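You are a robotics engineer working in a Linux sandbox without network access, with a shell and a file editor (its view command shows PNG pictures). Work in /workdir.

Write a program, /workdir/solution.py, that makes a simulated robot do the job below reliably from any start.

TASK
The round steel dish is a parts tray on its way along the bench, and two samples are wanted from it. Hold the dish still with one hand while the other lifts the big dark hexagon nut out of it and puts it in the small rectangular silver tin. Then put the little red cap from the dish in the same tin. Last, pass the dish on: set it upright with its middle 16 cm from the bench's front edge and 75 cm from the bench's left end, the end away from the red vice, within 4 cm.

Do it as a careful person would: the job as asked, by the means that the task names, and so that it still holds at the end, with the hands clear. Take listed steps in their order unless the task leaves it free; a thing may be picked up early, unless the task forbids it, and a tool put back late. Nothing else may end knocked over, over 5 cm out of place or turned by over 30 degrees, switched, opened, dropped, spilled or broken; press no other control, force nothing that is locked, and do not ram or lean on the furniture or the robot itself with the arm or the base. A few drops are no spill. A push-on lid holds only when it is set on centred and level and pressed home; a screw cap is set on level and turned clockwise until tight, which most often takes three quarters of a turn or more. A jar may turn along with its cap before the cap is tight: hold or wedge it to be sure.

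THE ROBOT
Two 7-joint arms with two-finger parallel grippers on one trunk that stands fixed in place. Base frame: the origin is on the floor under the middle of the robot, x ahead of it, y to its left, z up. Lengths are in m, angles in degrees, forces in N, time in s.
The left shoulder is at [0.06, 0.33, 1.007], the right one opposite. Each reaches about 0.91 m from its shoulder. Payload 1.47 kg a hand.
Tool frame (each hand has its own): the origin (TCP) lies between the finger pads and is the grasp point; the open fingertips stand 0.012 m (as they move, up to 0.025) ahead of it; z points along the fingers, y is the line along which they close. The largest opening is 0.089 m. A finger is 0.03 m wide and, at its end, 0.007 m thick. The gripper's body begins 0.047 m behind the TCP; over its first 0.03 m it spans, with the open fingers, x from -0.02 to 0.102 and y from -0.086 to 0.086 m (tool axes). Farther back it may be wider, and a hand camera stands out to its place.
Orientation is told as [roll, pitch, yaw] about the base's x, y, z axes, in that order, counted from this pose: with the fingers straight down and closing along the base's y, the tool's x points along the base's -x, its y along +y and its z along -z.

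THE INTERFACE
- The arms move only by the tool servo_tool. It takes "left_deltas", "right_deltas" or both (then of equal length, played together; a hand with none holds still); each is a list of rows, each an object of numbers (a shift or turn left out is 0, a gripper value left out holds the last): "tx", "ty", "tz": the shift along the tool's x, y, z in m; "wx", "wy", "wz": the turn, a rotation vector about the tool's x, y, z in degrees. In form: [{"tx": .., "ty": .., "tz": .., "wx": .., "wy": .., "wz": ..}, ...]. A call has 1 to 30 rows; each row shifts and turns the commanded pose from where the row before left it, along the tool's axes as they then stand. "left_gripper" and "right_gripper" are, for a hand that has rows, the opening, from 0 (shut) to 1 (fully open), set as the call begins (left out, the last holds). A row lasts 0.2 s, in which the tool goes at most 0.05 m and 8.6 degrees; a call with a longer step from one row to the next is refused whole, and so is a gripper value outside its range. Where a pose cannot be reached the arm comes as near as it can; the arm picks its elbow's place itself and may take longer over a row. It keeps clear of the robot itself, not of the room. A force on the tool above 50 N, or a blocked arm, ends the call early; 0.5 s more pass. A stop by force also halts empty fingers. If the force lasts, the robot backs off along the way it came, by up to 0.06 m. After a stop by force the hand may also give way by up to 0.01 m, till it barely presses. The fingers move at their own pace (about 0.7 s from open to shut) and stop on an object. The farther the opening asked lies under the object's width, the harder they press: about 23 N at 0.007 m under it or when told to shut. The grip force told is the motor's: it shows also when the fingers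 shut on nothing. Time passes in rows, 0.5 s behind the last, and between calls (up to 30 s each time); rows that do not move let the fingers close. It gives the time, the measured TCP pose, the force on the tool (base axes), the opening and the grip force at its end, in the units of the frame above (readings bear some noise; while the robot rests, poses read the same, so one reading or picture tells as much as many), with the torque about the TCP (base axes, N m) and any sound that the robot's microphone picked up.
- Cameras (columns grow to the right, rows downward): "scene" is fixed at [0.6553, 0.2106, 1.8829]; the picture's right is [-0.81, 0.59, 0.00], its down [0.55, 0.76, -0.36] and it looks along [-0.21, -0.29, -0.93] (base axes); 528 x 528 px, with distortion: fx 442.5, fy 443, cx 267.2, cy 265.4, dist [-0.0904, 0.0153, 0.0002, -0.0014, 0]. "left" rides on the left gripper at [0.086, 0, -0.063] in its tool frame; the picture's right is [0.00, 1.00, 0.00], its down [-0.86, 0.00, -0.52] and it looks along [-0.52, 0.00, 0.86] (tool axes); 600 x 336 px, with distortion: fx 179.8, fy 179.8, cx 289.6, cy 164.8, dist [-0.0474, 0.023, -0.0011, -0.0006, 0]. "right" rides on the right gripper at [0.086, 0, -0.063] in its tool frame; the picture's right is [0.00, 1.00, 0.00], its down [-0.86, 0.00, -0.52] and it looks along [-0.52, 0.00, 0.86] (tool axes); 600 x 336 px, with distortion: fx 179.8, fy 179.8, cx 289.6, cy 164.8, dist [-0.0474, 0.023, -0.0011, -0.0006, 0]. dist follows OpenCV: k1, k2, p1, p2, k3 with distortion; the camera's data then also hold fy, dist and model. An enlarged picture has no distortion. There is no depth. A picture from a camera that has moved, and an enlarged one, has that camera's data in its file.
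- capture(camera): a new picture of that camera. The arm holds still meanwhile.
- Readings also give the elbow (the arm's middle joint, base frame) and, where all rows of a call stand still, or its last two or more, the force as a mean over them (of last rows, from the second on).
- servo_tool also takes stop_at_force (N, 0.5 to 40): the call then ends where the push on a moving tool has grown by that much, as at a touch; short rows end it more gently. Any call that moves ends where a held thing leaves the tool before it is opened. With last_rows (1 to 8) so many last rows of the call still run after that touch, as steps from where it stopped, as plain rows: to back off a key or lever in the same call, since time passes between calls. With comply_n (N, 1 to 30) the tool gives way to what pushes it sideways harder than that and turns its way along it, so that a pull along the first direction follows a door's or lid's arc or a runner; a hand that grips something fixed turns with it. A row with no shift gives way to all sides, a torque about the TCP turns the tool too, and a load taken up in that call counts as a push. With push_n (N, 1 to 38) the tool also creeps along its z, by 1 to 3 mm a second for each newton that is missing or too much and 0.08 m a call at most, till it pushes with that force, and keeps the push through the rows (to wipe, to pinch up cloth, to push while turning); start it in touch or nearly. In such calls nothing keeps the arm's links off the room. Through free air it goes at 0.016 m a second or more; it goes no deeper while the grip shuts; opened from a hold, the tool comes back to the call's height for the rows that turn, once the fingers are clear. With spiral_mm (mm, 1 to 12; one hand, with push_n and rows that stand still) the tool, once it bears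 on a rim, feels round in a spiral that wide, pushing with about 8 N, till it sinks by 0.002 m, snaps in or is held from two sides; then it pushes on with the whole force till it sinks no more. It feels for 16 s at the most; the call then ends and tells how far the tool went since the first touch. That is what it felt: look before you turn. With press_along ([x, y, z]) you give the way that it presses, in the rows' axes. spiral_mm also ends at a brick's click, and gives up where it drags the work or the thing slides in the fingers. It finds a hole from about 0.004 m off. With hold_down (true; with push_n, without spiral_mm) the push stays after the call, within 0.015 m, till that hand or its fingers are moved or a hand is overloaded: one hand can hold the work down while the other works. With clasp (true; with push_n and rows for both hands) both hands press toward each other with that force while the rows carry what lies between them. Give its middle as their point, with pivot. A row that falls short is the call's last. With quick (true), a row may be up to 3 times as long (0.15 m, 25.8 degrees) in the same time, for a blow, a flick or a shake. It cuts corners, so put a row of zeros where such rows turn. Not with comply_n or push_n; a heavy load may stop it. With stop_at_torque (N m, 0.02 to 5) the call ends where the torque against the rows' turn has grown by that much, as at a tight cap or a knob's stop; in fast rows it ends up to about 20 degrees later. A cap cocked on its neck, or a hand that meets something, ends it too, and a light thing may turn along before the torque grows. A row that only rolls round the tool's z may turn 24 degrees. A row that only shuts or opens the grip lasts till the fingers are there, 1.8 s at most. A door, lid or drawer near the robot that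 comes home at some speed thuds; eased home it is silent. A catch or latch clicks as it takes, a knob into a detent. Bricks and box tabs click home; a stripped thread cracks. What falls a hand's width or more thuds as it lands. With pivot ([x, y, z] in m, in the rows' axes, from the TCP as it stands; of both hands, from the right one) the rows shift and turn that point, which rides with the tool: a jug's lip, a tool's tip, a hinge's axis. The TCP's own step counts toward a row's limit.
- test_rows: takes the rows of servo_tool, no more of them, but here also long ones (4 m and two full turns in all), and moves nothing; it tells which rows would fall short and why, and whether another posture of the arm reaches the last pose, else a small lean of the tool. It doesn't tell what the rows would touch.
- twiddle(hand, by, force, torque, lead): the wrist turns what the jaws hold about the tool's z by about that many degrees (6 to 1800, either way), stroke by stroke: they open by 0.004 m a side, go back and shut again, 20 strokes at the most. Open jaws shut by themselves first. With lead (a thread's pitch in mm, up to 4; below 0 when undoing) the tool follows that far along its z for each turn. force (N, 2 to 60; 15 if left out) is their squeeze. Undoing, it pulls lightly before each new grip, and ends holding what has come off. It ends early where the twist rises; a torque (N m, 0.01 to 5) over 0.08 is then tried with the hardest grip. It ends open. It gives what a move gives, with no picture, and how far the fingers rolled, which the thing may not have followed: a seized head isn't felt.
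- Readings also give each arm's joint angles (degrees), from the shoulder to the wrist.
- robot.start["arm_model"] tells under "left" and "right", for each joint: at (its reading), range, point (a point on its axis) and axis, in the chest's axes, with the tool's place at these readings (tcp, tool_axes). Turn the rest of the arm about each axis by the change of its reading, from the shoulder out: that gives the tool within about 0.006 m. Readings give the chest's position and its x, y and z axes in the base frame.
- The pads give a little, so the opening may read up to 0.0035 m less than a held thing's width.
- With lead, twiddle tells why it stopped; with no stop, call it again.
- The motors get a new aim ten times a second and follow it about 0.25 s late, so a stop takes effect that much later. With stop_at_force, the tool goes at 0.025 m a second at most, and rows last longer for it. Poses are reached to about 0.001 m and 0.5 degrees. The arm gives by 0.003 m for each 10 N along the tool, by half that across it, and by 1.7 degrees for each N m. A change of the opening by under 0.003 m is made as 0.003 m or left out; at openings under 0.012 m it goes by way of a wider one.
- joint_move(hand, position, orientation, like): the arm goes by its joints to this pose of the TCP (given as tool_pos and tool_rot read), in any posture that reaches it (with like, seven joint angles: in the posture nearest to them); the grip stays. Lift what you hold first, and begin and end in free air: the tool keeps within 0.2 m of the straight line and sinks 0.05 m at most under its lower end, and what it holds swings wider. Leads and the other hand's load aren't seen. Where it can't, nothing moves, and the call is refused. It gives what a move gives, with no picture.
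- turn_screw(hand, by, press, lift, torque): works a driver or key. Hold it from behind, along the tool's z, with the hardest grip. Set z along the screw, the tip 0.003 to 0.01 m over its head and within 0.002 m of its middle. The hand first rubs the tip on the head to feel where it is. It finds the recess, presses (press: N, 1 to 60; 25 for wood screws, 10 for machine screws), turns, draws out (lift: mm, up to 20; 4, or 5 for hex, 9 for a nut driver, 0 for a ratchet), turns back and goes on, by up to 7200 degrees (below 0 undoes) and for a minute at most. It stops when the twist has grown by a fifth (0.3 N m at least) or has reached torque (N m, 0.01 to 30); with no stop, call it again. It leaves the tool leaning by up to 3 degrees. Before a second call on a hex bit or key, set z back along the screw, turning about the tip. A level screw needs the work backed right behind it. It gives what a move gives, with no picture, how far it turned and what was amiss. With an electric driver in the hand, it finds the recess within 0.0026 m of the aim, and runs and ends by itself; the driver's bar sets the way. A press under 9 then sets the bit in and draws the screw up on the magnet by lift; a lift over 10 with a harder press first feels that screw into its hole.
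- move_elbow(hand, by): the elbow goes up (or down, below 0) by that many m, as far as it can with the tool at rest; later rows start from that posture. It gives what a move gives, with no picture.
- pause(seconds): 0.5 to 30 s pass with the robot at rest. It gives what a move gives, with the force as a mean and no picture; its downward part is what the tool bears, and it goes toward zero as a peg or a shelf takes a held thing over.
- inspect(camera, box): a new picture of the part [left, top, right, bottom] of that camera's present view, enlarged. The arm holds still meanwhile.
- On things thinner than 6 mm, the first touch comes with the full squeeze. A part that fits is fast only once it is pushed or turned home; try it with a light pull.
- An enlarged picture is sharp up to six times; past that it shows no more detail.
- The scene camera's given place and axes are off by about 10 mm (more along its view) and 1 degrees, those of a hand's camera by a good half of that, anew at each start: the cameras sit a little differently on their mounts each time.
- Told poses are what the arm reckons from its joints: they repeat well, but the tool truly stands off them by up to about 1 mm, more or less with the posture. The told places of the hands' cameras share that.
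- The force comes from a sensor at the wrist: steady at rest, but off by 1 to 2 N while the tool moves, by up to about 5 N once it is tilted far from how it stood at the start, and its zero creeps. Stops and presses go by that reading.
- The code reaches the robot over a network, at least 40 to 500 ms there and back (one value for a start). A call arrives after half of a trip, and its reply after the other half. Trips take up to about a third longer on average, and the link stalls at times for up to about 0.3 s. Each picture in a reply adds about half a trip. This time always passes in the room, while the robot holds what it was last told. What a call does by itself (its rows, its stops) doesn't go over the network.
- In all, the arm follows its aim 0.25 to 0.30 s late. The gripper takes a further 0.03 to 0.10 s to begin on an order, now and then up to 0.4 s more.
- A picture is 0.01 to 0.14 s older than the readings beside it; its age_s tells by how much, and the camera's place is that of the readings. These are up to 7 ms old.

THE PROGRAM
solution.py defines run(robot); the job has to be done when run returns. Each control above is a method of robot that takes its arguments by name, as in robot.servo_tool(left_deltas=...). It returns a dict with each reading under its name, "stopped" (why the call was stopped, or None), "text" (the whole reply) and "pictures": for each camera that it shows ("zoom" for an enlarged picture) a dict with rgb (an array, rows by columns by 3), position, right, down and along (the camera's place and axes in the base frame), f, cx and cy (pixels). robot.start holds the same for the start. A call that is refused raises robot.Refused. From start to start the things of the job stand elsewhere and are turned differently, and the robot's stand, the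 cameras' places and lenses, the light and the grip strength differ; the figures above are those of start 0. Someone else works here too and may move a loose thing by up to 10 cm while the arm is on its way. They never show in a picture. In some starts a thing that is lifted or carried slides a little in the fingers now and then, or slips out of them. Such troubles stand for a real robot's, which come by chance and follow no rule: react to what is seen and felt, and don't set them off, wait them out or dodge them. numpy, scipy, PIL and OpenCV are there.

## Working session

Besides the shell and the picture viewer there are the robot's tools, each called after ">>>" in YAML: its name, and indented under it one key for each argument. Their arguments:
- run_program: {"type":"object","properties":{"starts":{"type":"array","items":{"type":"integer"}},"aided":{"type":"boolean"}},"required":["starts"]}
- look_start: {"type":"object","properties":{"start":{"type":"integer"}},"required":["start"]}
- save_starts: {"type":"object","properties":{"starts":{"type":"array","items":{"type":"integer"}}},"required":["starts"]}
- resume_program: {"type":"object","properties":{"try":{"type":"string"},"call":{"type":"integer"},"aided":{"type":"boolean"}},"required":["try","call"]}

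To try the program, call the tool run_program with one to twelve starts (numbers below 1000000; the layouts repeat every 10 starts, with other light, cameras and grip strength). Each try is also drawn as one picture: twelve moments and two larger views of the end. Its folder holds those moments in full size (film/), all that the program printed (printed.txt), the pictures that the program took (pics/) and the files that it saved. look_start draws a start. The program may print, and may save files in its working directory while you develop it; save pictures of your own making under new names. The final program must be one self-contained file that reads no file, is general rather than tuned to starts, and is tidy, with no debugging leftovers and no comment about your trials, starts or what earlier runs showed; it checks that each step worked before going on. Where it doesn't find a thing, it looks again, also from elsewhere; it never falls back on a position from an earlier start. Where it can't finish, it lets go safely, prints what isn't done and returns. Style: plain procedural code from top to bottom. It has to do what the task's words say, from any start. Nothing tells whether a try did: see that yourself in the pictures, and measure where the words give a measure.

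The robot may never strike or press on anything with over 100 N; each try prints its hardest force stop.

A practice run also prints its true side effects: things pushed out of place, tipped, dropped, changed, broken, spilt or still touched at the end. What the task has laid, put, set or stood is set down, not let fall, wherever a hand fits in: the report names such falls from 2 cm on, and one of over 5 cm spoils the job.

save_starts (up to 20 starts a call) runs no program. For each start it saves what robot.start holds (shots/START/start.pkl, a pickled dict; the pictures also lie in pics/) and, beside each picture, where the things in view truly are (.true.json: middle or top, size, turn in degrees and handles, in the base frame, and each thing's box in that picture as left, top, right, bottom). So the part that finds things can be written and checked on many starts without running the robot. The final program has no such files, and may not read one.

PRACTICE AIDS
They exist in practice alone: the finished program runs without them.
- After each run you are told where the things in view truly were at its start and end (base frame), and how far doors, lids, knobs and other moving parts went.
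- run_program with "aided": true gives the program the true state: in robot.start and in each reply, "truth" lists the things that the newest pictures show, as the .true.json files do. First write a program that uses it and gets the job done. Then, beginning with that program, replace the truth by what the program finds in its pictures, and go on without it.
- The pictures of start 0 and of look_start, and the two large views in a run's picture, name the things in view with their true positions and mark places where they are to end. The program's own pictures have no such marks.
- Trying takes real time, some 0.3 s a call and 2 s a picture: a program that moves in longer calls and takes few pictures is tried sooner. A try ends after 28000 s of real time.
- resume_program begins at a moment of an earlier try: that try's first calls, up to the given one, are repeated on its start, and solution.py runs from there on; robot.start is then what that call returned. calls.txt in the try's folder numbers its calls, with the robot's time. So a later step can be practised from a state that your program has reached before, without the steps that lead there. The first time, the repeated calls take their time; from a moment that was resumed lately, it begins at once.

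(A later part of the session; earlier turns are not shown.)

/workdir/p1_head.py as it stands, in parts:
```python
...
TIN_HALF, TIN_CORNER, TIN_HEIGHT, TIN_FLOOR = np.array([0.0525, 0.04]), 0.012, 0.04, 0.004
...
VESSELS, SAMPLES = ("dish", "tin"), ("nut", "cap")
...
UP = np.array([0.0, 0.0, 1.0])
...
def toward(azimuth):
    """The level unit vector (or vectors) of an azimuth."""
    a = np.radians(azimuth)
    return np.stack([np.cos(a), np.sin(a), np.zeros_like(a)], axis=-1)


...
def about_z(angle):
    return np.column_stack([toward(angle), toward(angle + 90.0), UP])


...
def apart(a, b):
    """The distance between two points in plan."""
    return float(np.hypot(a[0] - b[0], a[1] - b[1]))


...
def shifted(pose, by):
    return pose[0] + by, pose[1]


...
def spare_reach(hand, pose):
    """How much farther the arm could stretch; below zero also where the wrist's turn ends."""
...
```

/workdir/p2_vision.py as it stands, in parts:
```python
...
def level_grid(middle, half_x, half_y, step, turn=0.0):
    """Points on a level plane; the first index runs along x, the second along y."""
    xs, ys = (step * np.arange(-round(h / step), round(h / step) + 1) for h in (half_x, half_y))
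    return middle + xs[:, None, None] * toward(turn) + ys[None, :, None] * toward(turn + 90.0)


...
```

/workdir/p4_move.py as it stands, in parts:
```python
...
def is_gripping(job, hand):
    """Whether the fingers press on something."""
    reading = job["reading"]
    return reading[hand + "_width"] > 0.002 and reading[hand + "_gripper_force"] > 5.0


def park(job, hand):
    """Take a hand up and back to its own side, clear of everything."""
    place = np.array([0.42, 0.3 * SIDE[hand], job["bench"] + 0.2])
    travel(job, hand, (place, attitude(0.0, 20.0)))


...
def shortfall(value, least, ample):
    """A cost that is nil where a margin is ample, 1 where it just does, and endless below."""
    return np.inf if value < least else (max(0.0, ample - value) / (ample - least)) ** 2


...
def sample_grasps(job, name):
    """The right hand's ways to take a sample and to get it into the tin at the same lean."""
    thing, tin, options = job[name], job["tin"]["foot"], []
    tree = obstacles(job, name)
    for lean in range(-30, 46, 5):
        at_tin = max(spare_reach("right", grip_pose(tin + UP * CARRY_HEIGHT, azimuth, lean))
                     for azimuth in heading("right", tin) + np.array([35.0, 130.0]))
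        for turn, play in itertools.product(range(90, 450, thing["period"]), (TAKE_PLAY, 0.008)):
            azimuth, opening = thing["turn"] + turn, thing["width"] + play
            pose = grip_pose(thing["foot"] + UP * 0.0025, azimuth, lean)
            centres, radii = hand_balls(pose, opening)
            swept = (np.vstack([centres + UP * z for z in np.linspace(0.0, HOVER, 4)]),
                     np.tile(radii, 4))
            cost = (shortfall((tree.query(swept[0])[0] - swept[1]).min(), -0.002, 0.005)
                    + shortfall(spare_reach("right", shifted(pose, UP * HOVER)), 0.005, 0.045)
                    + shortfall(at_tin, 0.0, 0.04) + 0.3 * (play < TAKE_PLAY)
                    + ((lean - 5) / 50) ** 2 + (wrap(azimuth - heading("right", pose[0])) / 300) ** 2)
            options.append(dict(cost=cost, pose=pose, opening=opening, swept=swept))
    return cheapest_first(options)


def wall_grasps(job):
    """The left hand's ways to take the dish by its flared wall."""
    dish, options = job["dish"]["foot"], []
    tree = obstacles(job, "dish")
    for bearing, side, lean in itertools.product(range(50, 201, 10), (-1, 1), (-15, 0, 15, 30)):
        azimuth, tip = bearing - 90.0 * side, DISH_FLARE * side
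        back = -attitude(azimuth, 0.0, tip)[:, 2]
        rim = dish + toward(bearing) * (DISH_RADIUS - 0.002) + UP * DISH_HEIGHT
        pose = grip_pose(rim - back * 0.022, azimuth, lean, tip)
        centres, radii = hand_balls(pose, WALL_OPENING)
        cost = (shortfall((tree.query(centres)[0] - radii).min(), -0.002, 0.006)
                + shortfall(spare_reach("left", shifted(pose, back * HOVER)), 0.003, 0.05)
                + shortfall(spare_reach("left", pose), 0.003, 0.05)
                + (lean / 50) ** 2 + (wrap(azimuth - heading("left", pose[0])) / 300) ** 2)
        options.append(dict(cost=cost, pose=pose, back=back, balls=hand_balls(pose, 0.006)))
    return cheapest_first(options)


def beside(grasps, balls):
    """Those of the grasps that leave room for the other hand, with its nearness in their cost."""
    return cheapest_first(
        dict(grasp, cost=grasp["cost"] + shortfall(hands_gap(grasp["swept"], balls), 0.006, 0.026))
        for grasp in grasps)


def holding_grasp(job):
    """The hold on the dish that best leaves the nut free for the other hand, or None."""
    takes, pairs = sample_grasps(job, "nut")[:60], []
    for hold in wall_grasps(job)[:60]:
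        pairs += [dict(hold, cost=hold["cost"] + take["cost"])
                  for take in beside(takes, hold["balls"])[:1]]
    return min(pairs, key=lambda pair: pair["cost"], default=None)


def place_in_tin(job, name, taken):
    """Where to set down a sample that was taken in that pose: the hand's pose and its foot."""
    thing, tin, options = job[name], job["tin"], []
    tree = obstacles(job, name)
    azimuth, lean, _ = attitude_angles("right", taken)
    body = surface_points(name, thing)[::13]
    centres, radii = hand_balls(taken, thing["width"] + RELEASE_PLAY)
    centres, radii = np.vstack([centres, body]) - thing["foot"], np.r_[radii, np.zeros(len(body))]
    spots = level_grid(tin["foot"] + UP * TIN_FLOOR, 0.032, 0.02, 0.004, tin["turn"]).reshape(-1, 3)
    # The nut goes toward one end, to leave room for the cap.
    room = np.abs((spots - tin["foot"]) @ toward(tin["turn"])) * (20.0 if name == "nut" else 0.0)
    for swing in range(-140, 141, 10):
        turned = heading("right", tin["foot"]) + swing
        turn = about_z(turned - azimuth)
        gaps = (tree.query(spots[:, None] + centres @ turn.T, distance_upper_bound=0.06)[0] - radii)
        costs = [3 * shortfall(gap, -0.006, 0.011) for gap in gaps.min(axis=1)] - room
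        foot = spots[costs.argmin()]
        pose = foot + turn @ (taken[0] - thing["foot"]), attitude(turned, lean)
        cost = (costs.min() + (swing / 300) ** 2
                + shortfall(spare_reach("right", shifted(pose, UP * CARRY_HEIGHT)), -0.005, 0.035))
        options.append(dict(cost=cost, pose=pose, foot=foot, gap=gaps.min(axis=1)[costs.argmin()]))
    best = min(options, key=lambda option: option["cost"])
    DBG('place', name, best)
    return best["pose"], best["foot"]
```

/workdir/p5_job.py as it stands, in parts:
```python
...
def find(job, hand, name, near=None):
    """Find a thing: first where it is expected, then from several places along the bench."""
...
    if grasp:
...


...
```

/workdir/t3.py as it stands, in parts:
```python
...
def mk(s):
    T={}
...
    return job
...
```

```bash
    stations.sort(key=lambda station: apart(station, first))
    for swing, station in itertools.product((0.0, -60.0), stations):
        view = look_at(job, hand, station, 0.24, swing)
        guess = recognise(job, [view], name, station, (0.22, 0.25), 0.001, leniency=0.1)
        if guess and look_closely(guess["foot"], swing):
            return
    raise RuntimeError(f"the {name} is nowhere to be seen")


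# ---------------------------------------------------------------- the steps

def calibrate(job):
    """Find the bench's height and the hand cameras' true mounts. Gives the overviews taken."""
    views = {hand: [] for hand in HANDS}

    def take_both(poses):
        if not glide(job, poses):
            raise RuntimeError("a hand was stopped on its way over the bench")
        for hand in HANDS:
            views[hand].append(take_view(job, hand))

    for hand in HANDS:
        set_fingers(job, hand, WALL_OPENING)
    for y in (0.24, 0.34):
        take_both({h: (np.array([0.54, y * SIDE[h], 1.17]), attitude(0.0, 31.0)) for h in HANDS})
    overviews = views["left"] + views["right"]
    job["bench"] = bench_height(list(views.values()))
    border = bench_border(overviews, np.array([0.55, 0.0, job["bench"]]), 0.0, 15.0, 0.3, 0.6)
    if border is None:
        raise RuntimeError("the bench's front edge is not to be seen")
    job["edge"], job["inward"] = border

    patches = {h: job["edge"] + about_z(job["inward"]) @ [0.13, 0.31 * SIDE[h], 0] for h in HANDS}
    for azimuth, lean in ((110.0, 15.0), (20.0, 8.0), (-10.0, 50.0), (-110.0, 15.0)):
        take_both({h: sight_pose(patches[h], 0.25, azimuth * SIDE[h], lean) for h in HANDS})
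    heights = []
    for hand in HANDS:
        height = job["bench"]
        for play in (24, 8):
            mount, height, agreeing = fit_mount(views[hand], at_height(patches[hand], height), play)
            job["mounts"][hand][:] = mount
        DBG('mount', hand, mount, height, agreeing)
        if agreeing < 60:
            raise RuntimeError(f"the {hand} camera's views of the bench don't agree")
        heights.append(height)
    job["bench"] = float(np.mean(heights))
    return overviews


def measure_goal(job, overviews):
    """Measure the bench's front edge and left end, and from them the dish's new place."""
    for y, azimuth in ((0.68, 70.0), (0.74, 95.0), (0.5, 50.0)):
        place = np.array([job["edge"][0] + 0.04, y, job["bench"] + 0.2])
        travel(job, "left", (place, attitude(azimuth, 45.0)))
        view = take_view(job, "left")
        middle = at_height(job["edge"] + toward(job["inward"] + 90.0) * 0.2, job["bench"])
        front = bench_border(overviews + [view], middle, job["inward"], 2.0, 0.08, 0.6)
        if front is None:
            continue
        edge, inward = front
        along = toward(inward + 90.0)
        strip = edge + toward(inward) * 0.06 + along * (y + 0.22 - edge @ along)
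        end = bench_border([view], strip, inward - 90.0, 0.0, 0.3, 0.045)
        if end is not None:
            corner = edge + along * ((end[0] - edge) @ along)
            job.update(edge=edge, inward=inward,
                       goal=corner + toward(inward) * FROM_FRONT_EDGE - along * FROM_LEFT_END)
            DBG('goal', job['goal'])
            return
    raise RuntimeError("the bench's left end is not to be seen")


def survey(job):
    overviews = calibrate(job)
    measure_goal(job, overviews)
    park(job, "left")
    middle = np.array([job["edge"][0] + 0.19, 0.0, 0.0])
    for name in ("tin", "dish"):
        guess = recognise(job, overviews, name, middle, (0.2, 0.75), 0.002, leniency=0.1)
        find(job, "right", name, guess and guess["foot"])
    for name in SAMPLES:
        find(job, "right", name, job["dish"]["foot"])


def take_dish(job, grasp):
    """Close the left hand on the dish's wall. False if the dish isn't there any more."""
    if grasp is None:
        raise RuntimeError("the hands can't get at the dish")
    expected = job["dish"]["foot"]
    hover = shifted(grasp["pose"], grasp["back"] * HOVER)
    if hands_gap(hand_balls(hover, WALL_OPENING), balls_of(job, "right")) < 0.1:
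        travel(job, "right", shifted(pose_of(job, "right"), np.array([-0.04, -0.14, 0.0])))
    if not (travel(job, "left", hover) and spot(job, "left", take_view(job, "left"), "dish", expected)
            and apart(job["dish"]["foot"], expected) < 0.008):
        return False
    note(job, "dish", dict(job["dish"], foot=expected))
    glide(job, {"left": grasp["pose"]}, pace=0.006, stop_at_force=5.0)
    job["hold"] = grasp
    if short_of(job, "left", grasp["pose"]) < 0.005:
        set_fingers(job, "left", 0.0)
        if is_gripping(job, "left") and job["reading"]["left_width"] < 0.012:
            return True
    release_dish(job)
    return False


def release_dish(job):
    """Let go of the dish, if the left hand is at it, and draw back along its wall."""
    grasp = job.pop("hold", None)
    if grasp:
        set_fingers(job, "left", WALL_OPENING)
        glide(job, {"left": shifted(pose_of(job, "left"), grasp["back"] * HOVER)}, pace=0.012)


def hold_dish_still(job):
    """Have the left hand hold the dish so that the right hand can get at the nut."""
    for _ in range(ATTEMPTS):
        if is_gripping(job, "left"):
            return
        if "hold" not in job and take_dish(job, holding_grasp(job)):
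            return
        release_dish(job)
        park(job, "left")
        for name in ("dish",) + SAMPLES:
            find(job, "right", name, job[name]["foot"])
    raise RuntimeError("the left hand got no hold on the dish")


def take_sample(job, name):
    """Close the right hand on a sample, after a last look from just above it."""
    for _ in range(ATTEMPTS):
        grasps = beside(sample_grasps(job, name), balls_of(job, "left"))
        if not grasps:
            if "hold" not in job:
                raise RuntimeError(f"the right hand can't get at the {name}")
            release_dish(job)
            park(job, "left")
            return False
        grasp, expected = grasps[0], job[name]
        DBG('grasp', job, name, grasp)
        if not travel(job, "right", shifted(grasp["pose"], UP * HOVER)):
            return False
        set_fingers(job, "right", expected["width"] + TAKE_PLAY)
        if not spot(job, "right", take_view(job, "right"), name, expected["foot"]):
            return False
        thing, period = job[name], expected["period"]
        turned = wrap((thing["turn"] - expected["turn"]) * 360 / period) * period / 360
        shift = thing["foot"] - expected["foot"]
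        if np.linalg.norm(shift) < 0.004 and abs(turned) < 7 and thing["period"] == period:
            break
    else:
        return False
    pose = shifted(grasp["pose"], shift)
    if grasp["opening"] < job["reading"]["right_width"] - 0.003:
        set_fingers(job, "right", grasp["opening"])
    glide(job, {"right": shifted(pose, UP * 0.035)}, pace=0.01)
    if not glide(job, {"right": pose}, pace=0.005, stop_at_force=4.0):
        glide(job, {"right": shifted(pose_of(job, "right"), UP * 0.0015)})
    if short_of(job, "right", pose) < 0.006:
        set_fingers(job, "right", 0.0)
        if is_gripping(job, "right") and abs(job["reading"]["right_width"] - thing["width"]) < 0.0055:
            return True
        set_fingers(job, "right", grasp["opening"])
    glide(job, {"right": shifted(pose, UP * HOVER)}, pace=0.012)
    return False


def release_sample(job):
    """Open the right hand a little and draw it straight up."""
    set_fingers(job, "right", job["reading"]["right_width"] + RELEASE_PLAY)
    glide(job, {"right": shifted(pose_of(job, "right"), UP * HOVER)}, pace=0.012)


def carry_to_tin(job, name):
    """Lift the gripped sample out and set it down in the tin. Gives where to look for it then."""
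    taken, foot = pose_of(job, "right"), job[name]["foot"]
    in_hand = taken[1].T @ (foot - taken[0])
    carry_z = taken[0][2] - foot[2] + job["bench"] + CARRY_HEIGHT

    def carry(pose, pace):
        """Go to carrying height over a pose. False if the sample is lost on the way."""
        pose = at_height(pose[0], carry_z), pose[1]
        for station in way_round(job, "right", pose_of(job, "right"), pose):
            if not glide(job, {"right": station}, pace):
                job["reading"] = job["robot"].pause(seconds=0.5)
            if not is_gripping(job, "right"):
                return False
        return True

    def under_hand():
        place, axes = pose_of(job, "right")
        return at_height(place + axes @ in_hand, job["bench"] + TIN_FLOOR)

    if not carry(taken, 0.008):
        return under_hand()
    for _ in range(ATTEMPTS):
        tin = job["tin"]
        pose, _ = place_in_tin(job, name, taken)
        if not carry(pose, 0.025):
            return under_hand()
        if not spot(job, "right", take_view(job, "right"), "tin", tin["foot"]):
            find(job, "right", "tin", tin["foot"])
            continue
        shift = job["tin"]["foot"] - tin["foot"]
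        if np.linalg.norm(shift) > 0.005 or abs(wrap(2 * (job["tin"]["turn"] - tin["turn"]))) > 9:
            continue
        pose = shifted(pose, shift / 2)
        settle(job, "right", (at_height(pose[0], carry_z), pose[1]))
        glide(job, {"right": pose}, pace=0.005, stop_at_force=3.5)
        point = under_hand()
        if not is_gripping(job, "right"):
            return point
        if short_of(job, "right", pose) < 0.013:
            release_sample(job)
            return point
        if not carry(pose_of(job, "right"), 0.008):
            return point
    raise RuntimeError(f"the {name} doesn't go down into the tin")


def move_sample(job, name):
    """Bring a sample into the tin, and see it lie there."""
    for _ in range(ATTEMPTS):
        if job[name]["support"] == "tin":
            return
        if name == "nut":
            hold_dish_still(job)
        near = carry_to_tin(job, name) if take_sample(job, name) else job[name]["foot"]
        find(job, "right", name, near)
    if job[name]["support"] != "tin":
        raise RuntimeError(f"the {name} keeps getting away")


def lower_dish(job):
    """Set the held dish down, at the height at which it was taken."""
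    place, axes = pose_of(job, "left")
    down = at_height(place, job["hold"]["pose"][0][2] - 0.0005)
    glide(job, {"left": (down, axes)}, pace=0.003, stop_at_force=6.0)


def pass_dish_on(job):
    """Carry the dish low over the bench to its new place, and see it stand there."""
    for _ in range(ATTEMPTS):
        if is_gripping(job, "left") or take_dish(job, next(iter(wall_grasps(job)), None)):
            lifted = shifted(pose_of(job, "left"), UP * DISH_LIFT)
            there = shifted(lifted, job["goal"] - job["dish"]["foot"])
            if glide(job, {"left": lifted}, pace=0.004):
                glide(job, {"left": there}, pace=0.015)
            if is_gripping(job, "left"):
                lower_dish(job)
            moved = at_height(pose_of(job, "left")[0] - lifted[0], 0.0)
            note(job, "dish", dict(job["dish"], foot=job["dish"]["foot"] + moved))
        release_dish(job)
        find(job, "left", "dish", job["dish"]["foot"])
        if apart(job["dish"]["foot"], job["goal"]) < 0.015:
            return
    raise RuntimeError("the dish doesn't come to stand at its place")


def let_go(job):
    """Set down what the hands still hold, open them and take them clear."""
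    if is_gripping(job, "right"):
        place, axes = pose_of(job, "right")
        glide(job, {"right": (at_height(place, job["bench"] + FINGER_TIP), axes)},
              pace=0.005, stop_at_force=3.5)
        release_sample(job)
    if "hold" in job and is_gripping(job, "left"):
        lower_dish(job)
    release_dish(job)
    if "bench" in job:
        for hand in ("right", "left"):
            park(job, hand)


def run(robot):
    job = dict(robot=robot, reading=robot.start, mounts={hand: np.zeros(6) for hand in HANDS})
    to_do = ["the nut into the tin", "the cap into the tin", "the dish to its new place"]
    try:
        survey(job)
        for name in SAMPLES:
            move_sample(job, name)
            to_do.pop(0)
        park(job, "right")
        pass_dish_on(job)
        print("Done: the nut and the cap are in the tin, and the dish is passed on.")
    except (RuntimeError, robot.Refused) as trouble:
        print(f"Not done: {', '.join(to_do)} ({trouble}).")
    let_go(job)
E
cat > dev_tail.py <<'E'


import pickle, time
_P=[];_TR={};_N={'dish':'steel parts dish','nut':'head nut','cap':'dust cap','tin':'small rocker cover'}
_LOG=open('log.txt','w')
def _p(*a):print(*a,file=_LOG,flush=True)
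def _f(v,n=3):return ' '.join(f'{x:.{n}f}' for x in v)
def DBG(k,*a):
    if k=='see':
        n,b,l=a;t=_TR.get(_N[n])
        _p('  see',n,'#%d'%(len(_P)-1),_f(b['foot']),b['turn'],b['period'],b['support'],'%.2f'%b['score'],'ok' if b['score']>b['least']-l else 'NO','err '+_f((b['foot']-t['centre'])[:2]*1000,0)+' tilt %s'%t['tilt'] if t else '')
    elif k=='glide':
        job,T=a;r=job['reading']
        for h,p in T.items():
            e=short_of(job,h,p)
            _p('!' if e>0.004 or r['stopped'] else ' ','glide',h,_f(p[0]),_f(attitude_angles(h,p),0),'e %.1f'%(e*1000),'w',r[h+'_width'],'F',_f(r[h+'_wrist_force'],1),(r['stopped'] or '')[:75],'t',r['time'],*[str(k)+':'+str(v) for k,v in r.items() if not k.startswith(('left_','right_','chest','tru','pic','text','time','stopped')) and 'allow' not in k])
    elif k=='mount':_p('mount',a[0],_f(a[1][:3]*1000,1),_f(np.degrees(a[1][3:]),2),'%.4f'%a[2],a[3])
    elif k=='border':_p('border %.2f'%a[0][0],a[0][1:])
    elif k=='grasp':_p('grasp',a[1],_f(attitude_angles('right',a[2]['pose']),0),'cost %.2f gap %.3f'%(a[2]['cost'],hands_gap(a[2]['swept'],balls_of(a[0],'left'))),'left',a[0]['reading']['left_width'],a[0]['reading']['left_wrist_force'])
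    elif k=='place':_p('place',a[0],_f(attitude_angles('right',a[1]['pose']),0),'cost %.2f'%a[1]['cost'])
    else:_p(k,*a)
_as_view=as_view
def as_view(job,hand,picture):
    v=_as_view(job,hand,picture);_P.append(dict(v,cam=hand,tag='',TR=dict(_TR),job={k:x for k,x in job.items() if k not in('robot','reading')}));return v
class _Spy:
    def __init__(s,r):s._r=r
    def __getattr__(s,k):
        f=getattr(s._r,k)
        if k in('start','Refused'):return f
        def g(**a):
            r=f(**a)
            for t in r.get('truth',[]):_TR[t['name']]=t
            return r
        return g
_run=run
def run(robot):
    t=time.process_time()
    try:_run(_Spy(robot))
    finally:
        pickle.dump(_P,open('pics.pkl','wb'));_p('cpu',time.process_time()-t,'pics',len(_P))
E
cat > build.sh <<'E'
cd /workdir
if [ "$1" = final ]; then cat p1_head.py p2_vision.py p3_things.py p4_move.py p5_job.py | grep -v 'DBG(' > solution.py
else cat p1_head.py p2_vision.py p3_things.py p4_move.py p5_job.py $2 dev_tail.py > solution.py; fi
python3 -m py_compile solution.py; wc -l solution.py
E
cat > t_common.py <<'E'
import pickle,glob,sys,time
LAST={}
def DBG(k,*a):LAST[k]=a
for f in 'p1_head.py p2_vision.py p3_things.py p4_move.py p5_job.py'.split():exec(compile(open(f).read(),f,'exec'))
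np.set_printoptions(suppress=True,precision=3,linewidth=200)
from montage import montage
E
cat > t3.py <<'E'
exec(open('t_common.py').read())
import json
for p,R in [((0.658,-0.256,1.101),attitude(-20,2)),((0.672,-0.1,1.058),attitude(100,0))]:print(spare_reach('right',(np.array(p),R)))
def mk(s):
    T={}
    for c in('scene','left','right'):
        for o in json.load(open(f'shots/{s}/pics/000_{c}.true.json'))['things']:T[o['name']]=o
    job={'bench':0.93}
    for n,k in {'dish':'steel parts dish','nut':'head nut','cap':'dust cap','tin':'small rocker cover'}.items():
        job[n]=dict(STANCES[n][0],foot=at_height(T[k]['centre'],T[k]['foot_top_z'][0]),turn=(T[k]['yaw']+90)%180,support='dish')
    return job
def plan(job):
    t=time.time();h=holding_grasp(job)
    if h is None:return 'NO HOLD'
    o='hold %s %.2f'%(attitude_angles('left',h['pose']).round(),h['cost'])
    for n in SAMPLES:
        G=sample_grasps(job,n);g=beside(G,h['balls'])
        if not g:o+=' RELEASE';g=G
        if not g:return o+' NO GRASP'
        g=g[0];pose,foot=place_in_tin(job,n,g['pose']);b=LAST['place'][1]
        o+=' | %s %s c%.2f/%.2f g%.3f -> %.0f gap %.4f r %.3f %s'%(n,attitude_angles('right',g['pose'])[:2].round(),g['cost'],G[0]['cost'],hands_gap(g['swept'],h['balls']),attitude_angles('right',pose)[0],b['gap'],spare_reach('right',pose),((foot-job['tin']['foot'])@about_z(job['tin']['turn']))[:2])
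        job[n]=dict(job[n],foot=foot,turn=job[n]['turn']+attitude_angles('right',pose)[0]-attitude_angles('right',g['pose'])[0])
    return o+' %.1fs'%(time.time()-t)
if __name__=='__main__':
    for s in range(10):print(s,plan(mk(s)))
E
python3 t3.py
```

```text
0.02542940554883888
-0.0051135389988010704
0 hold [-20.  15.  20.] 0.39 | nut [30. 20.] c0.28/0.09 g0.017 -> -51 gap 0.0085 r 0.206 [0.008 0.   ] | cap [45. 45.] c0.84/0.06 g0.017 -> -131 gap 0.0015 r 0.047 [-0.024 -0.012] 6.0s
1 hold [40.  0. 20.] 0.41 | nut [90. 30.] c0.35/0.01 g0.022 -> -77 gap 0.0085 r 0.175 [-0.008 -0.004] RELEASE | cap [-15.  10.] c0.03/0.03 g-0.040 -> 33 gap 0.0039 r 0.120 [0.024 0.   ] 6.1s
2 hold [30.  0. 20.] 0.24 | nut [-30. -15.] c0.19/0.00 g0.026 -> -79 gap 0.0083 r 0.197 [0.008 0.   ] RELEASE | cap [-15.   5.] c0.02/0.02 g-0.037 -> -9 gap 0.0047 r 0.217 [-0.024  0.004] 6.6s
3 hold [-110.   15.  -20.] 0.29 | nut [90. 15.] c0.14/0.00 g0.022 -> -35 gap 0.0086 r 0.127 [-0.008  0.   ] RELEASE | cap [-15.   5.] c0.02/0.02 g-0.037 -> 75 gap 0.0052 r 0.065 [ 0.024 -0.   ] 6.6s
4 hold [20.  0. 20.] 0.44 | nut [90. 35.] c0.41/0.05 g0.025 -> 25 gap 0.0100 r 0.108 [-0.    -0.004] RELEASE | cap [60. 15.] c0.07/0.07 g-0.018 -> -35 gap -0.0010 r 0.079 [0.024 0.008] 6.1s
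5 hold [-110.   15.  -20.] 0.29 | nut [90. 15.] c0.14/0.00 g0.022 -> -76 gap 0.0082 r 0.198 [ 0.008 -0.   ] RELEASE | cap [-15.   5.] c0.02/0.02 g-0.037 -> -6 gap 0.0048 r 0.229 [-0.024  0.004] 6.6s
6 hold [40. 15. 20.] 0.28 | nut [90. 15.] c0.14/0.00 g0.021 -> -19 gap 0.0085 r 0.166 [-0.008 -0.   ] RELEASE | cap [60. 10.] c0.02/0.02 g-0.036 -> 91 gap 0.0046 r 0.100 [0.024 0.   ] 6.2s
7 hold [20.  0. 20.] 0.44 | nut [90. 35.] c0.41/0.04 g0.025 -> 12 gap 0.0071 r 0.256 [-0.008 -0.004] RELEASE | cap [45. 10.] c0.05/0.05 g-0.005 -> -68 gap 0.0038 r 0.144 [ 0.024 -0.004] 6.1s
8 hold [ 0. 15. 20.] 0.27 | nut [-30. -10.] c0.17/0.00 g0.023 -> -4 gap 0.0088 r 0.090 [-0.008 -0.   ] | cap [-105.  -25.] c1.32/0.02 g0.009 -> -124 gap 0.0039 r 0.165 [ 0.024 -0.004] 5.9s
9 hold [20.  0. 20.] 0.44 | nut [90. 35.] c0.41/0.04 g0.025 -> -31 gap 0.0084 r 0.216 [-0.004 -0.008] RELEASE | cap [45. 10.] c0.05/0.05 g-0.005 -> 79 gap 0.0020 r 0.085 [ 0.024 -0.   ] 6.2s
```

```bash
cd /workdir; cat > ed.py <<'E'
def sub(f,*pairs):
    s=open(f).read()
    for a,b in zip(pairs[::2],pairs[1::2]):
        assert s.count(a)==1,(s.count(a),a)
        s=s.replace(a,b)
    open(f,'w').write(s)
E
python3 - <<'E'
from ed import sub
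sub('p4_move.py',
'((lean - 5) / 50) ** 2','((lean - 5) / 35) ** 2',
'''def wall_grasps(job):
    """The left hand's ways to take the dish by its flared wall."""''','''def wall_grasps(job, destination):
    """The left hand's ways to take the dish by its flared wall and have it at destination."""''',
'''shortfall(spare_reach("left", pose), 0.003, 0.05)''','''shortfall(spare_reach("left", shifted(pose, destination - dish)), 0.003, 0.05)''',
'wall_grasps(job)[:60]','wall_grasps(job, job["dish"]["foot"])[:60]',
'''    spots = level_grid(tin["foot"] + UP * TIN_FLOOR, 0.032, 0.02, 0.004, tin["turn"]).reshape(-1, 3)
''','''    low = centres[:, 2] - radii < TIN_HEIGHT + 0.008
    centres, radii = centres[low], radii[low]
    spots = level_grid(tin["foot"] + UP * TIN_FLOOR, 0.03, 0.015, 0.0025, tin["turn"])
    spots = spots[:, ::2].reshape(-1, 3)
''','[::13]','[::29]','distance_upper_bound=0.06','distance_upper_bound=0.04','(20.0 if name','(40.0 if name')
sub('p5_job.py',
'''            if "hold" not in job:
                raise RuntimeError(f"the right hand can't get at the {name}")
            release_dish(job)
            park(job, "left")
''','''            if "hold" not in job:
                raise RuntimeError(f"the right hand can't get at the {name}")
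            release_dish(job)  # to take hold anew, where it leaves room
            park(job, "left")
''',
'''        if is_gripping(job, "left") or take_dish(job, next(iter(wall_grasps(job)), None)):
''','''        find(job, "left", "dish", job["dish"]["foot"])
        if apart(job["dish"]["foot"], job["goal"]) < 0.015:
            return
        if take_dish(job, next(iter(wall_grasps(job, job["goal"])), None)):
''','''        release_dish(job)
        find(job, "left", "dish", job["dish"]["foot"])
        if apart(job["dish"]["foot"], job["goal"]) < 0.015:
            return
    raise''','''            release_dish(job)
    raise''',
'''        for name in SAMPLES:
            move_sample(job, name)
            to_do.pop(0)
''','''        move_sample(job, "nut")
        to_do.pop(0)
        release_dish(job)
        park(job, "left")
        move_sample(job, "cap")
        to_do.pop(0)
''')
sub('t3.py',"g=beside(G,h['balls'])","g=beside(G,h['balls']) if n=='nut' else G")
E
cat > t4.py <<'E'
from t3 import *
rng=np.random.default_rng(0)
for s,a in [(0,45),(0,90),(1,-50),(1,-90),(1,0),(4,0),(2,-90),(2,200),(6,90),(6,-90),(7,-70),(0,0)]:
    job=mk(s);d=toward(a)*0.1;d[0]=min(d[0],0.07);r=rng.uniform(-30,30);c=job['dish']['foot']
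    for n in('nut','cap','dish'):job[n]=dict(job[n],foot=c+d+about_z(r)@(job[n]['foot']-c),turn=job[n]['turn']+r)
    if s==4:job['tin']['foot']=job['tin']['foot']+[0.09,-0.04,0]
    print(s,a,round(r),plan(job))
E
python3 t3.py | cut -c1-190 > o1.txt & python3 t4.py | cut -c1-190; wait; cat o1.txt; bash build.sh
```

```text
0.02542940554883888
-0.0051135389988010704
0 45 8 hold [ 0. 15. 20.] 1.20 | nut [38. 35.] c1.10/0.91 g0.017 -> 29 gap 0.0025 r 0.271 [0.025 0.   ] | cap [38. 30.] c0.73/0.73 g0.001 -> 29 gap 0.0071 r 0.282 [-0.013  0.   ] 4.7s
0 90 -14 hold [10.  0. 20.] 0.81 | nut [76. 35.] c0.81/0.46 g0.026 -> 29 gap 0.0025 r 0.271 [0.025 0.   ] | cap [31. 25.] c0.43/0.43 g-0.006 -> 29 gap 0.0078 r 0.265 [-0.015 -0.   ] 4.7s
1 -50 -28 hold [10. 30. 20.] 0.89 | nut [62. 25.] c0.41/0.12 g0.022 -> 23 gap 0.0033 r 0.177 [0.025 0.   ] | cap [17. 15.] c0.11/0.11 g-0.039 -> 23 gap 0.0085 r 0.167 [-0.013 -0.   ] 4.7s
1 -90 -29 hold [20. 15. 20.] 0.42 | nut [61. 15.] c0.26/0.00 g0.018 -> 23 gap 0.0033 r 0.143 [0.025 0.   ] | cap [31. 10.] c0.03/0.03 g-0.040 -> 23 gap 0.0082 r 0.153 [-0.018 -0.   ] 5.0s
1 0 19 hold [-10.  30.  20.] 0.87 | nut [49. 25.] c0.49/0.39 g0.021 -> 23 gap 0.0033 r 0.177 [0.025 0.   ] | cap [19. 15.] c0.14/0.14 g-0.006 -> 23 gap 0.0085 r 0.167 [-0.013 -0.   ] 4.8s
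4 0 25 hold [10. 15. 20.] 1.35 | nut [55. 40.] c1.22/1.07 g0.018 -> 14 gap 0.0043 r 0.032 [-0.013 -0.01 ] | cap [40. 40.] c1.07/1.07 g0.004 -> -46 gap 0.0006 r 0.055 [0.013 0.   ] 4.3s
2 -90 6 hold [20.  0. 20.] 0.32 | nut [-24. -10.] c0.28/0.01 g0.020 -> -9 gap 0.0031 r 0.191 [0.025 0.   ] | cap [-9.  5.] c0.01/0.01 g-0.037 -> -19 gap 0.0077 r 0.223 [-0.017  0.   ] 5.7s
2 200 14 hold [-110.    0.  -20.] 0.33 | nut [104.  15.] c0.29/0.00 g0.019 -> -9 gap 0.0029 r 0.263 [-0.025 -0.   ] | cap [-1.  5.] c0.01/0.01 g-0.044 -> -19 gap 0.0077 r 0.255 [ 0.02 -0.  ]
6 90 3 hold [40. 15. 20.] 0.39 | nut [93. 20.] c0.26/0.05 g0.022 -> -89 gap 0.0034 r 0.101 [-0.025 -0.   ] | cap [63. 10.] c0.04/0.04 g-0.033 -> 71 gap 0.0078 r 0.116 [0.018 0.   ] 5.1s
6 -90 26 hold [-100.    0.  -20.] 0.33 | nut [116.  15.] c0.30/0.01 g0.019 -> -89 gap 0.0033 r 0.101 [-0.025 -0.   ] | cap [11.  5.] c0.00/0.00 g-0.041 -> -69 gap 0.0080 r 0.107 [0.018 0.   
7 -70 19 hold [-20.  30.  20.] 0.74 | nut [49. 20.] c0.25/0.10 g0.022 -> -68 gap 0.0033 r 0.152 [-0.025  0.   ] | cap [ 4. 10.] c0.02/0.02 g-0.008 -> -68 gap 0.0082 r 0.144 [0.015 0.   ] 4.6
0 0 -30 hold [10. 15. 20.] 0.94 | nut [60. 35.] c0.84/0.56 g0.020 -> 29 gap 0.0025 r 0.271 [0.025 0.   ] | cap [30. 30.] c0.52/0.52 g-0.017 -> 29 gap 0.0071 r 0.282 [-0.013  0.   ] 4.6s
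0.02542940554883888
-0.0051135389988010704
0 hold [-20.  15.  20.] 0.49 | nut [30. 20.] c0.38/0.15 g0.017 -> 29 gap 0.0032 r 0.215 [0.025 0.   ] | cap [45. 15.] c0.10/0.10 g-0.026 -> 29 gap 0.0083 r 0.228 [-0.017 -0.   ] 4.8s
1 hold [-110.   15.  -20.] 0.58 | nut [90. 20.] c0.43/0.02 g0.022 -> 23 gap 0.0033 r 0.160 [0.025 0.   ] | cap [-15.  10.] c0.04/0.04 g-0.033 -> 23 gap 0.0082 r 0.153 [-0.018 -0.   ] 4.9s
2 hold [-110.   15.  -20.] 0.33 | nut [90. 15.] c0.18/0.00 g0.022 -> -9 gap 0.0029 r 0.263 [-0.025 -0.   ] | cap [-15.   5.] c0.02/0.02 g-0.037 -> -19 gap 0.0077 r 0.255 [ 0.02 -0.  ] 5.2s
3 hold [-110.   15.  -20.] 0.33 | nut [90. 15.] c0.18/0.00 g0.022 -> 75 gap 0.0033 r 0.073 [ 0.025 -0.   ] | cap [-15.   5.] c0.02/0.02 g-0.037 -> 55 gap 0.0078 r 0.079 [-0.017  0.   ] 5.0s
4 hold [-20.  15.  20.] 0.63 | nut [30. 20.] c0.38/0.10 g0.017 -> -65 gap 0.0034 r 0.038 [-0.025  0.   ] | cap [60. 15.] c0.11/0.11 g-0.042 -> -55 gap 0.0079 r 0.055 [ 0.015 -0.   ] 4.7s
5 hold [-110.   15.  -20.] 0.33 | nut [90. 15.] c0.18/0.00 g0.022 -> 4 gap 0.0032 r 0.230 [0.025 0.   ] | cap [-15.   5.] c0.02/0.02 g-0.037 -> -16 gap 0.0078 r 0.222 [-0.017 -0.   ] 5.1s
6 hold [40. 15. 20.] 0.32 | nut [90. 15.] c0.18/0.00 g0.021 -> -89 gap 0.0033 r 0.101 [-0.025 -0.   ] | cap [-15.   5.] c0.03/0.03 g-0.047 -> -69 gap 0.0080 r 0.107 [0.018 0.   ] 5.1s
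7 hold [-20.  15.  20.] 0.63 | nut [30. 20.] c0.38/0.08 g0.017 -> -68 gap 0.0033 r 0.152 [-0.025  0.   ] | cap [45. 10.] c0.06/0.06 g-0.024 -> -68 gap 0.0082 r 0.144 [0.015 0.   ] 4.8s
8 hold [-110.   15.  -20.] 0.32 | nut [90. 15.] c0.18/0.00 g0.022 -> 66 gap 0.0031 r 0.142 [0.025 0.   ] | cap [-15.   5.] c0.03/0.03 g-0.037 -> 46 gap 0.0078 r 0.149 [-0.018  0.   ] 4.8s
9 hold [-20.  15.  20.] 0.63 | nut [30. 20.] c0.38/0.08 g0.017 -> 59 gap 0.0031 r 0.123 [0.025 0.   ] | cap [45. 10.] c0.06/0.06 g-0.024 -> 59 gap 0.0081 r 0.113 [-0.013 -0.   ] 4.9s
1096 solution.py
```

>>> run_program:
  starts: [0,3]
  aided: true

```text
start 0: the program ran to its end; ended at 169 s after 84 calls; force stops 0; side effects: none; picture: runs/007_start0/film.png
truly, at the start (base frame, m): steel parts dish middle [0.68, 0.0, 0.951], turned -90.0 degrees; head nut middle [0.688, -0.012, 0.954], turned -90.0 degrees; small rocker cover middle [0.582, -0.343, 0.95], turned 116.0 degrees; dust cap middle [0.655, 0.02, 0.951], turned -90.0 degrees; workbench front edge top [0.645, 0.05, 0.93], turned -90.0 degrees
truly, at the end (base frame, m): steel parts dish middle [0.681, 0.0, 0.951], turned -89.0 degrees; head nut middle [0.096, -0.149, 0.061], turned -41.0 degrees; small rocker cover middle [0.582, -0.343, 0.95], turned 116.0 degrees; dust cap middle [0.656, 0.019, 0.951], turned -89.0 degrees; workbench front edge top [0.645, 0.05, 0.93], turned -90.0 degrees; spanner drawer middle [0.672, -0.285, 0.8], slid to 0.0 (shut 0.0, open 0.34); wire brush middle [0.821, 0.34, 0.948], turned -87.0 degrees
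truly, parts that move: spanner drawer slides from 0 (shut) to 340 (open) mm: 0 at the start, 0 to 0 on the way, 0 at the end
Not done: the nut into the tin, the cap into the tin, the dish to its new place (the nut doesn't go down into the tin).

start 3: the program ran to its end; ended at 205 s after 92 calls; force stops 0; side effects: none; picture: runs/007_start3/film.png
truly, at the start (base frame, m): steel parts dish middle [0.63, -0.05, 0.951], turned -90.0 degrees; head nut middle [0.638, -0.062, 0.954], turned -90.0 degrees; small rocker cover middle [0.677, -0.388, 0.95], turned -17.0 degrees; dust cap middle [0.605, -0.03, 0.951], turned -90.0 degrees; workbench front edge top [0.595, 0.0, 0.93], turned -90.0 degrees
truly, at the end (base frame, m): steel parts dish middle [0.632, 0.187, 0.951], turned -92.0 degrees; head nut middle [0.682, -0.38, 0.944], turned -176.0 degrees; small rocker cover middle [0.677, -0.388, 0.95], turned -17.0 degrees; dust cap middle [0.67, -0.412, 0.941], turned 8.0 degrees; workbench front edge top [0.595, 0.0, 0.93], turned -90.0 degrees; spanner drawer middle [0.621, -0.335, 0.8], slid to 0.0 (shut 0.0, open 0.34); wire brush middle [0.771, 0.29, 0.948], turned -87.0 degrees; rubber mallet middle [0.795, -0.05, 0.959], turned -86.0 degrees
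truly, parts that move: spanner drawer slides from 0 (shut) to 340 (open) mm: 0 at the start, 0 to 0 on the way, 0 at the end; gauge plunger slides from 0 (shut) to 10 (open) mm: 2 at the start, 2 to 2 on the way, 2 at the end
Done: the nut and the cap are in the tin, and the dish is passed on.
```

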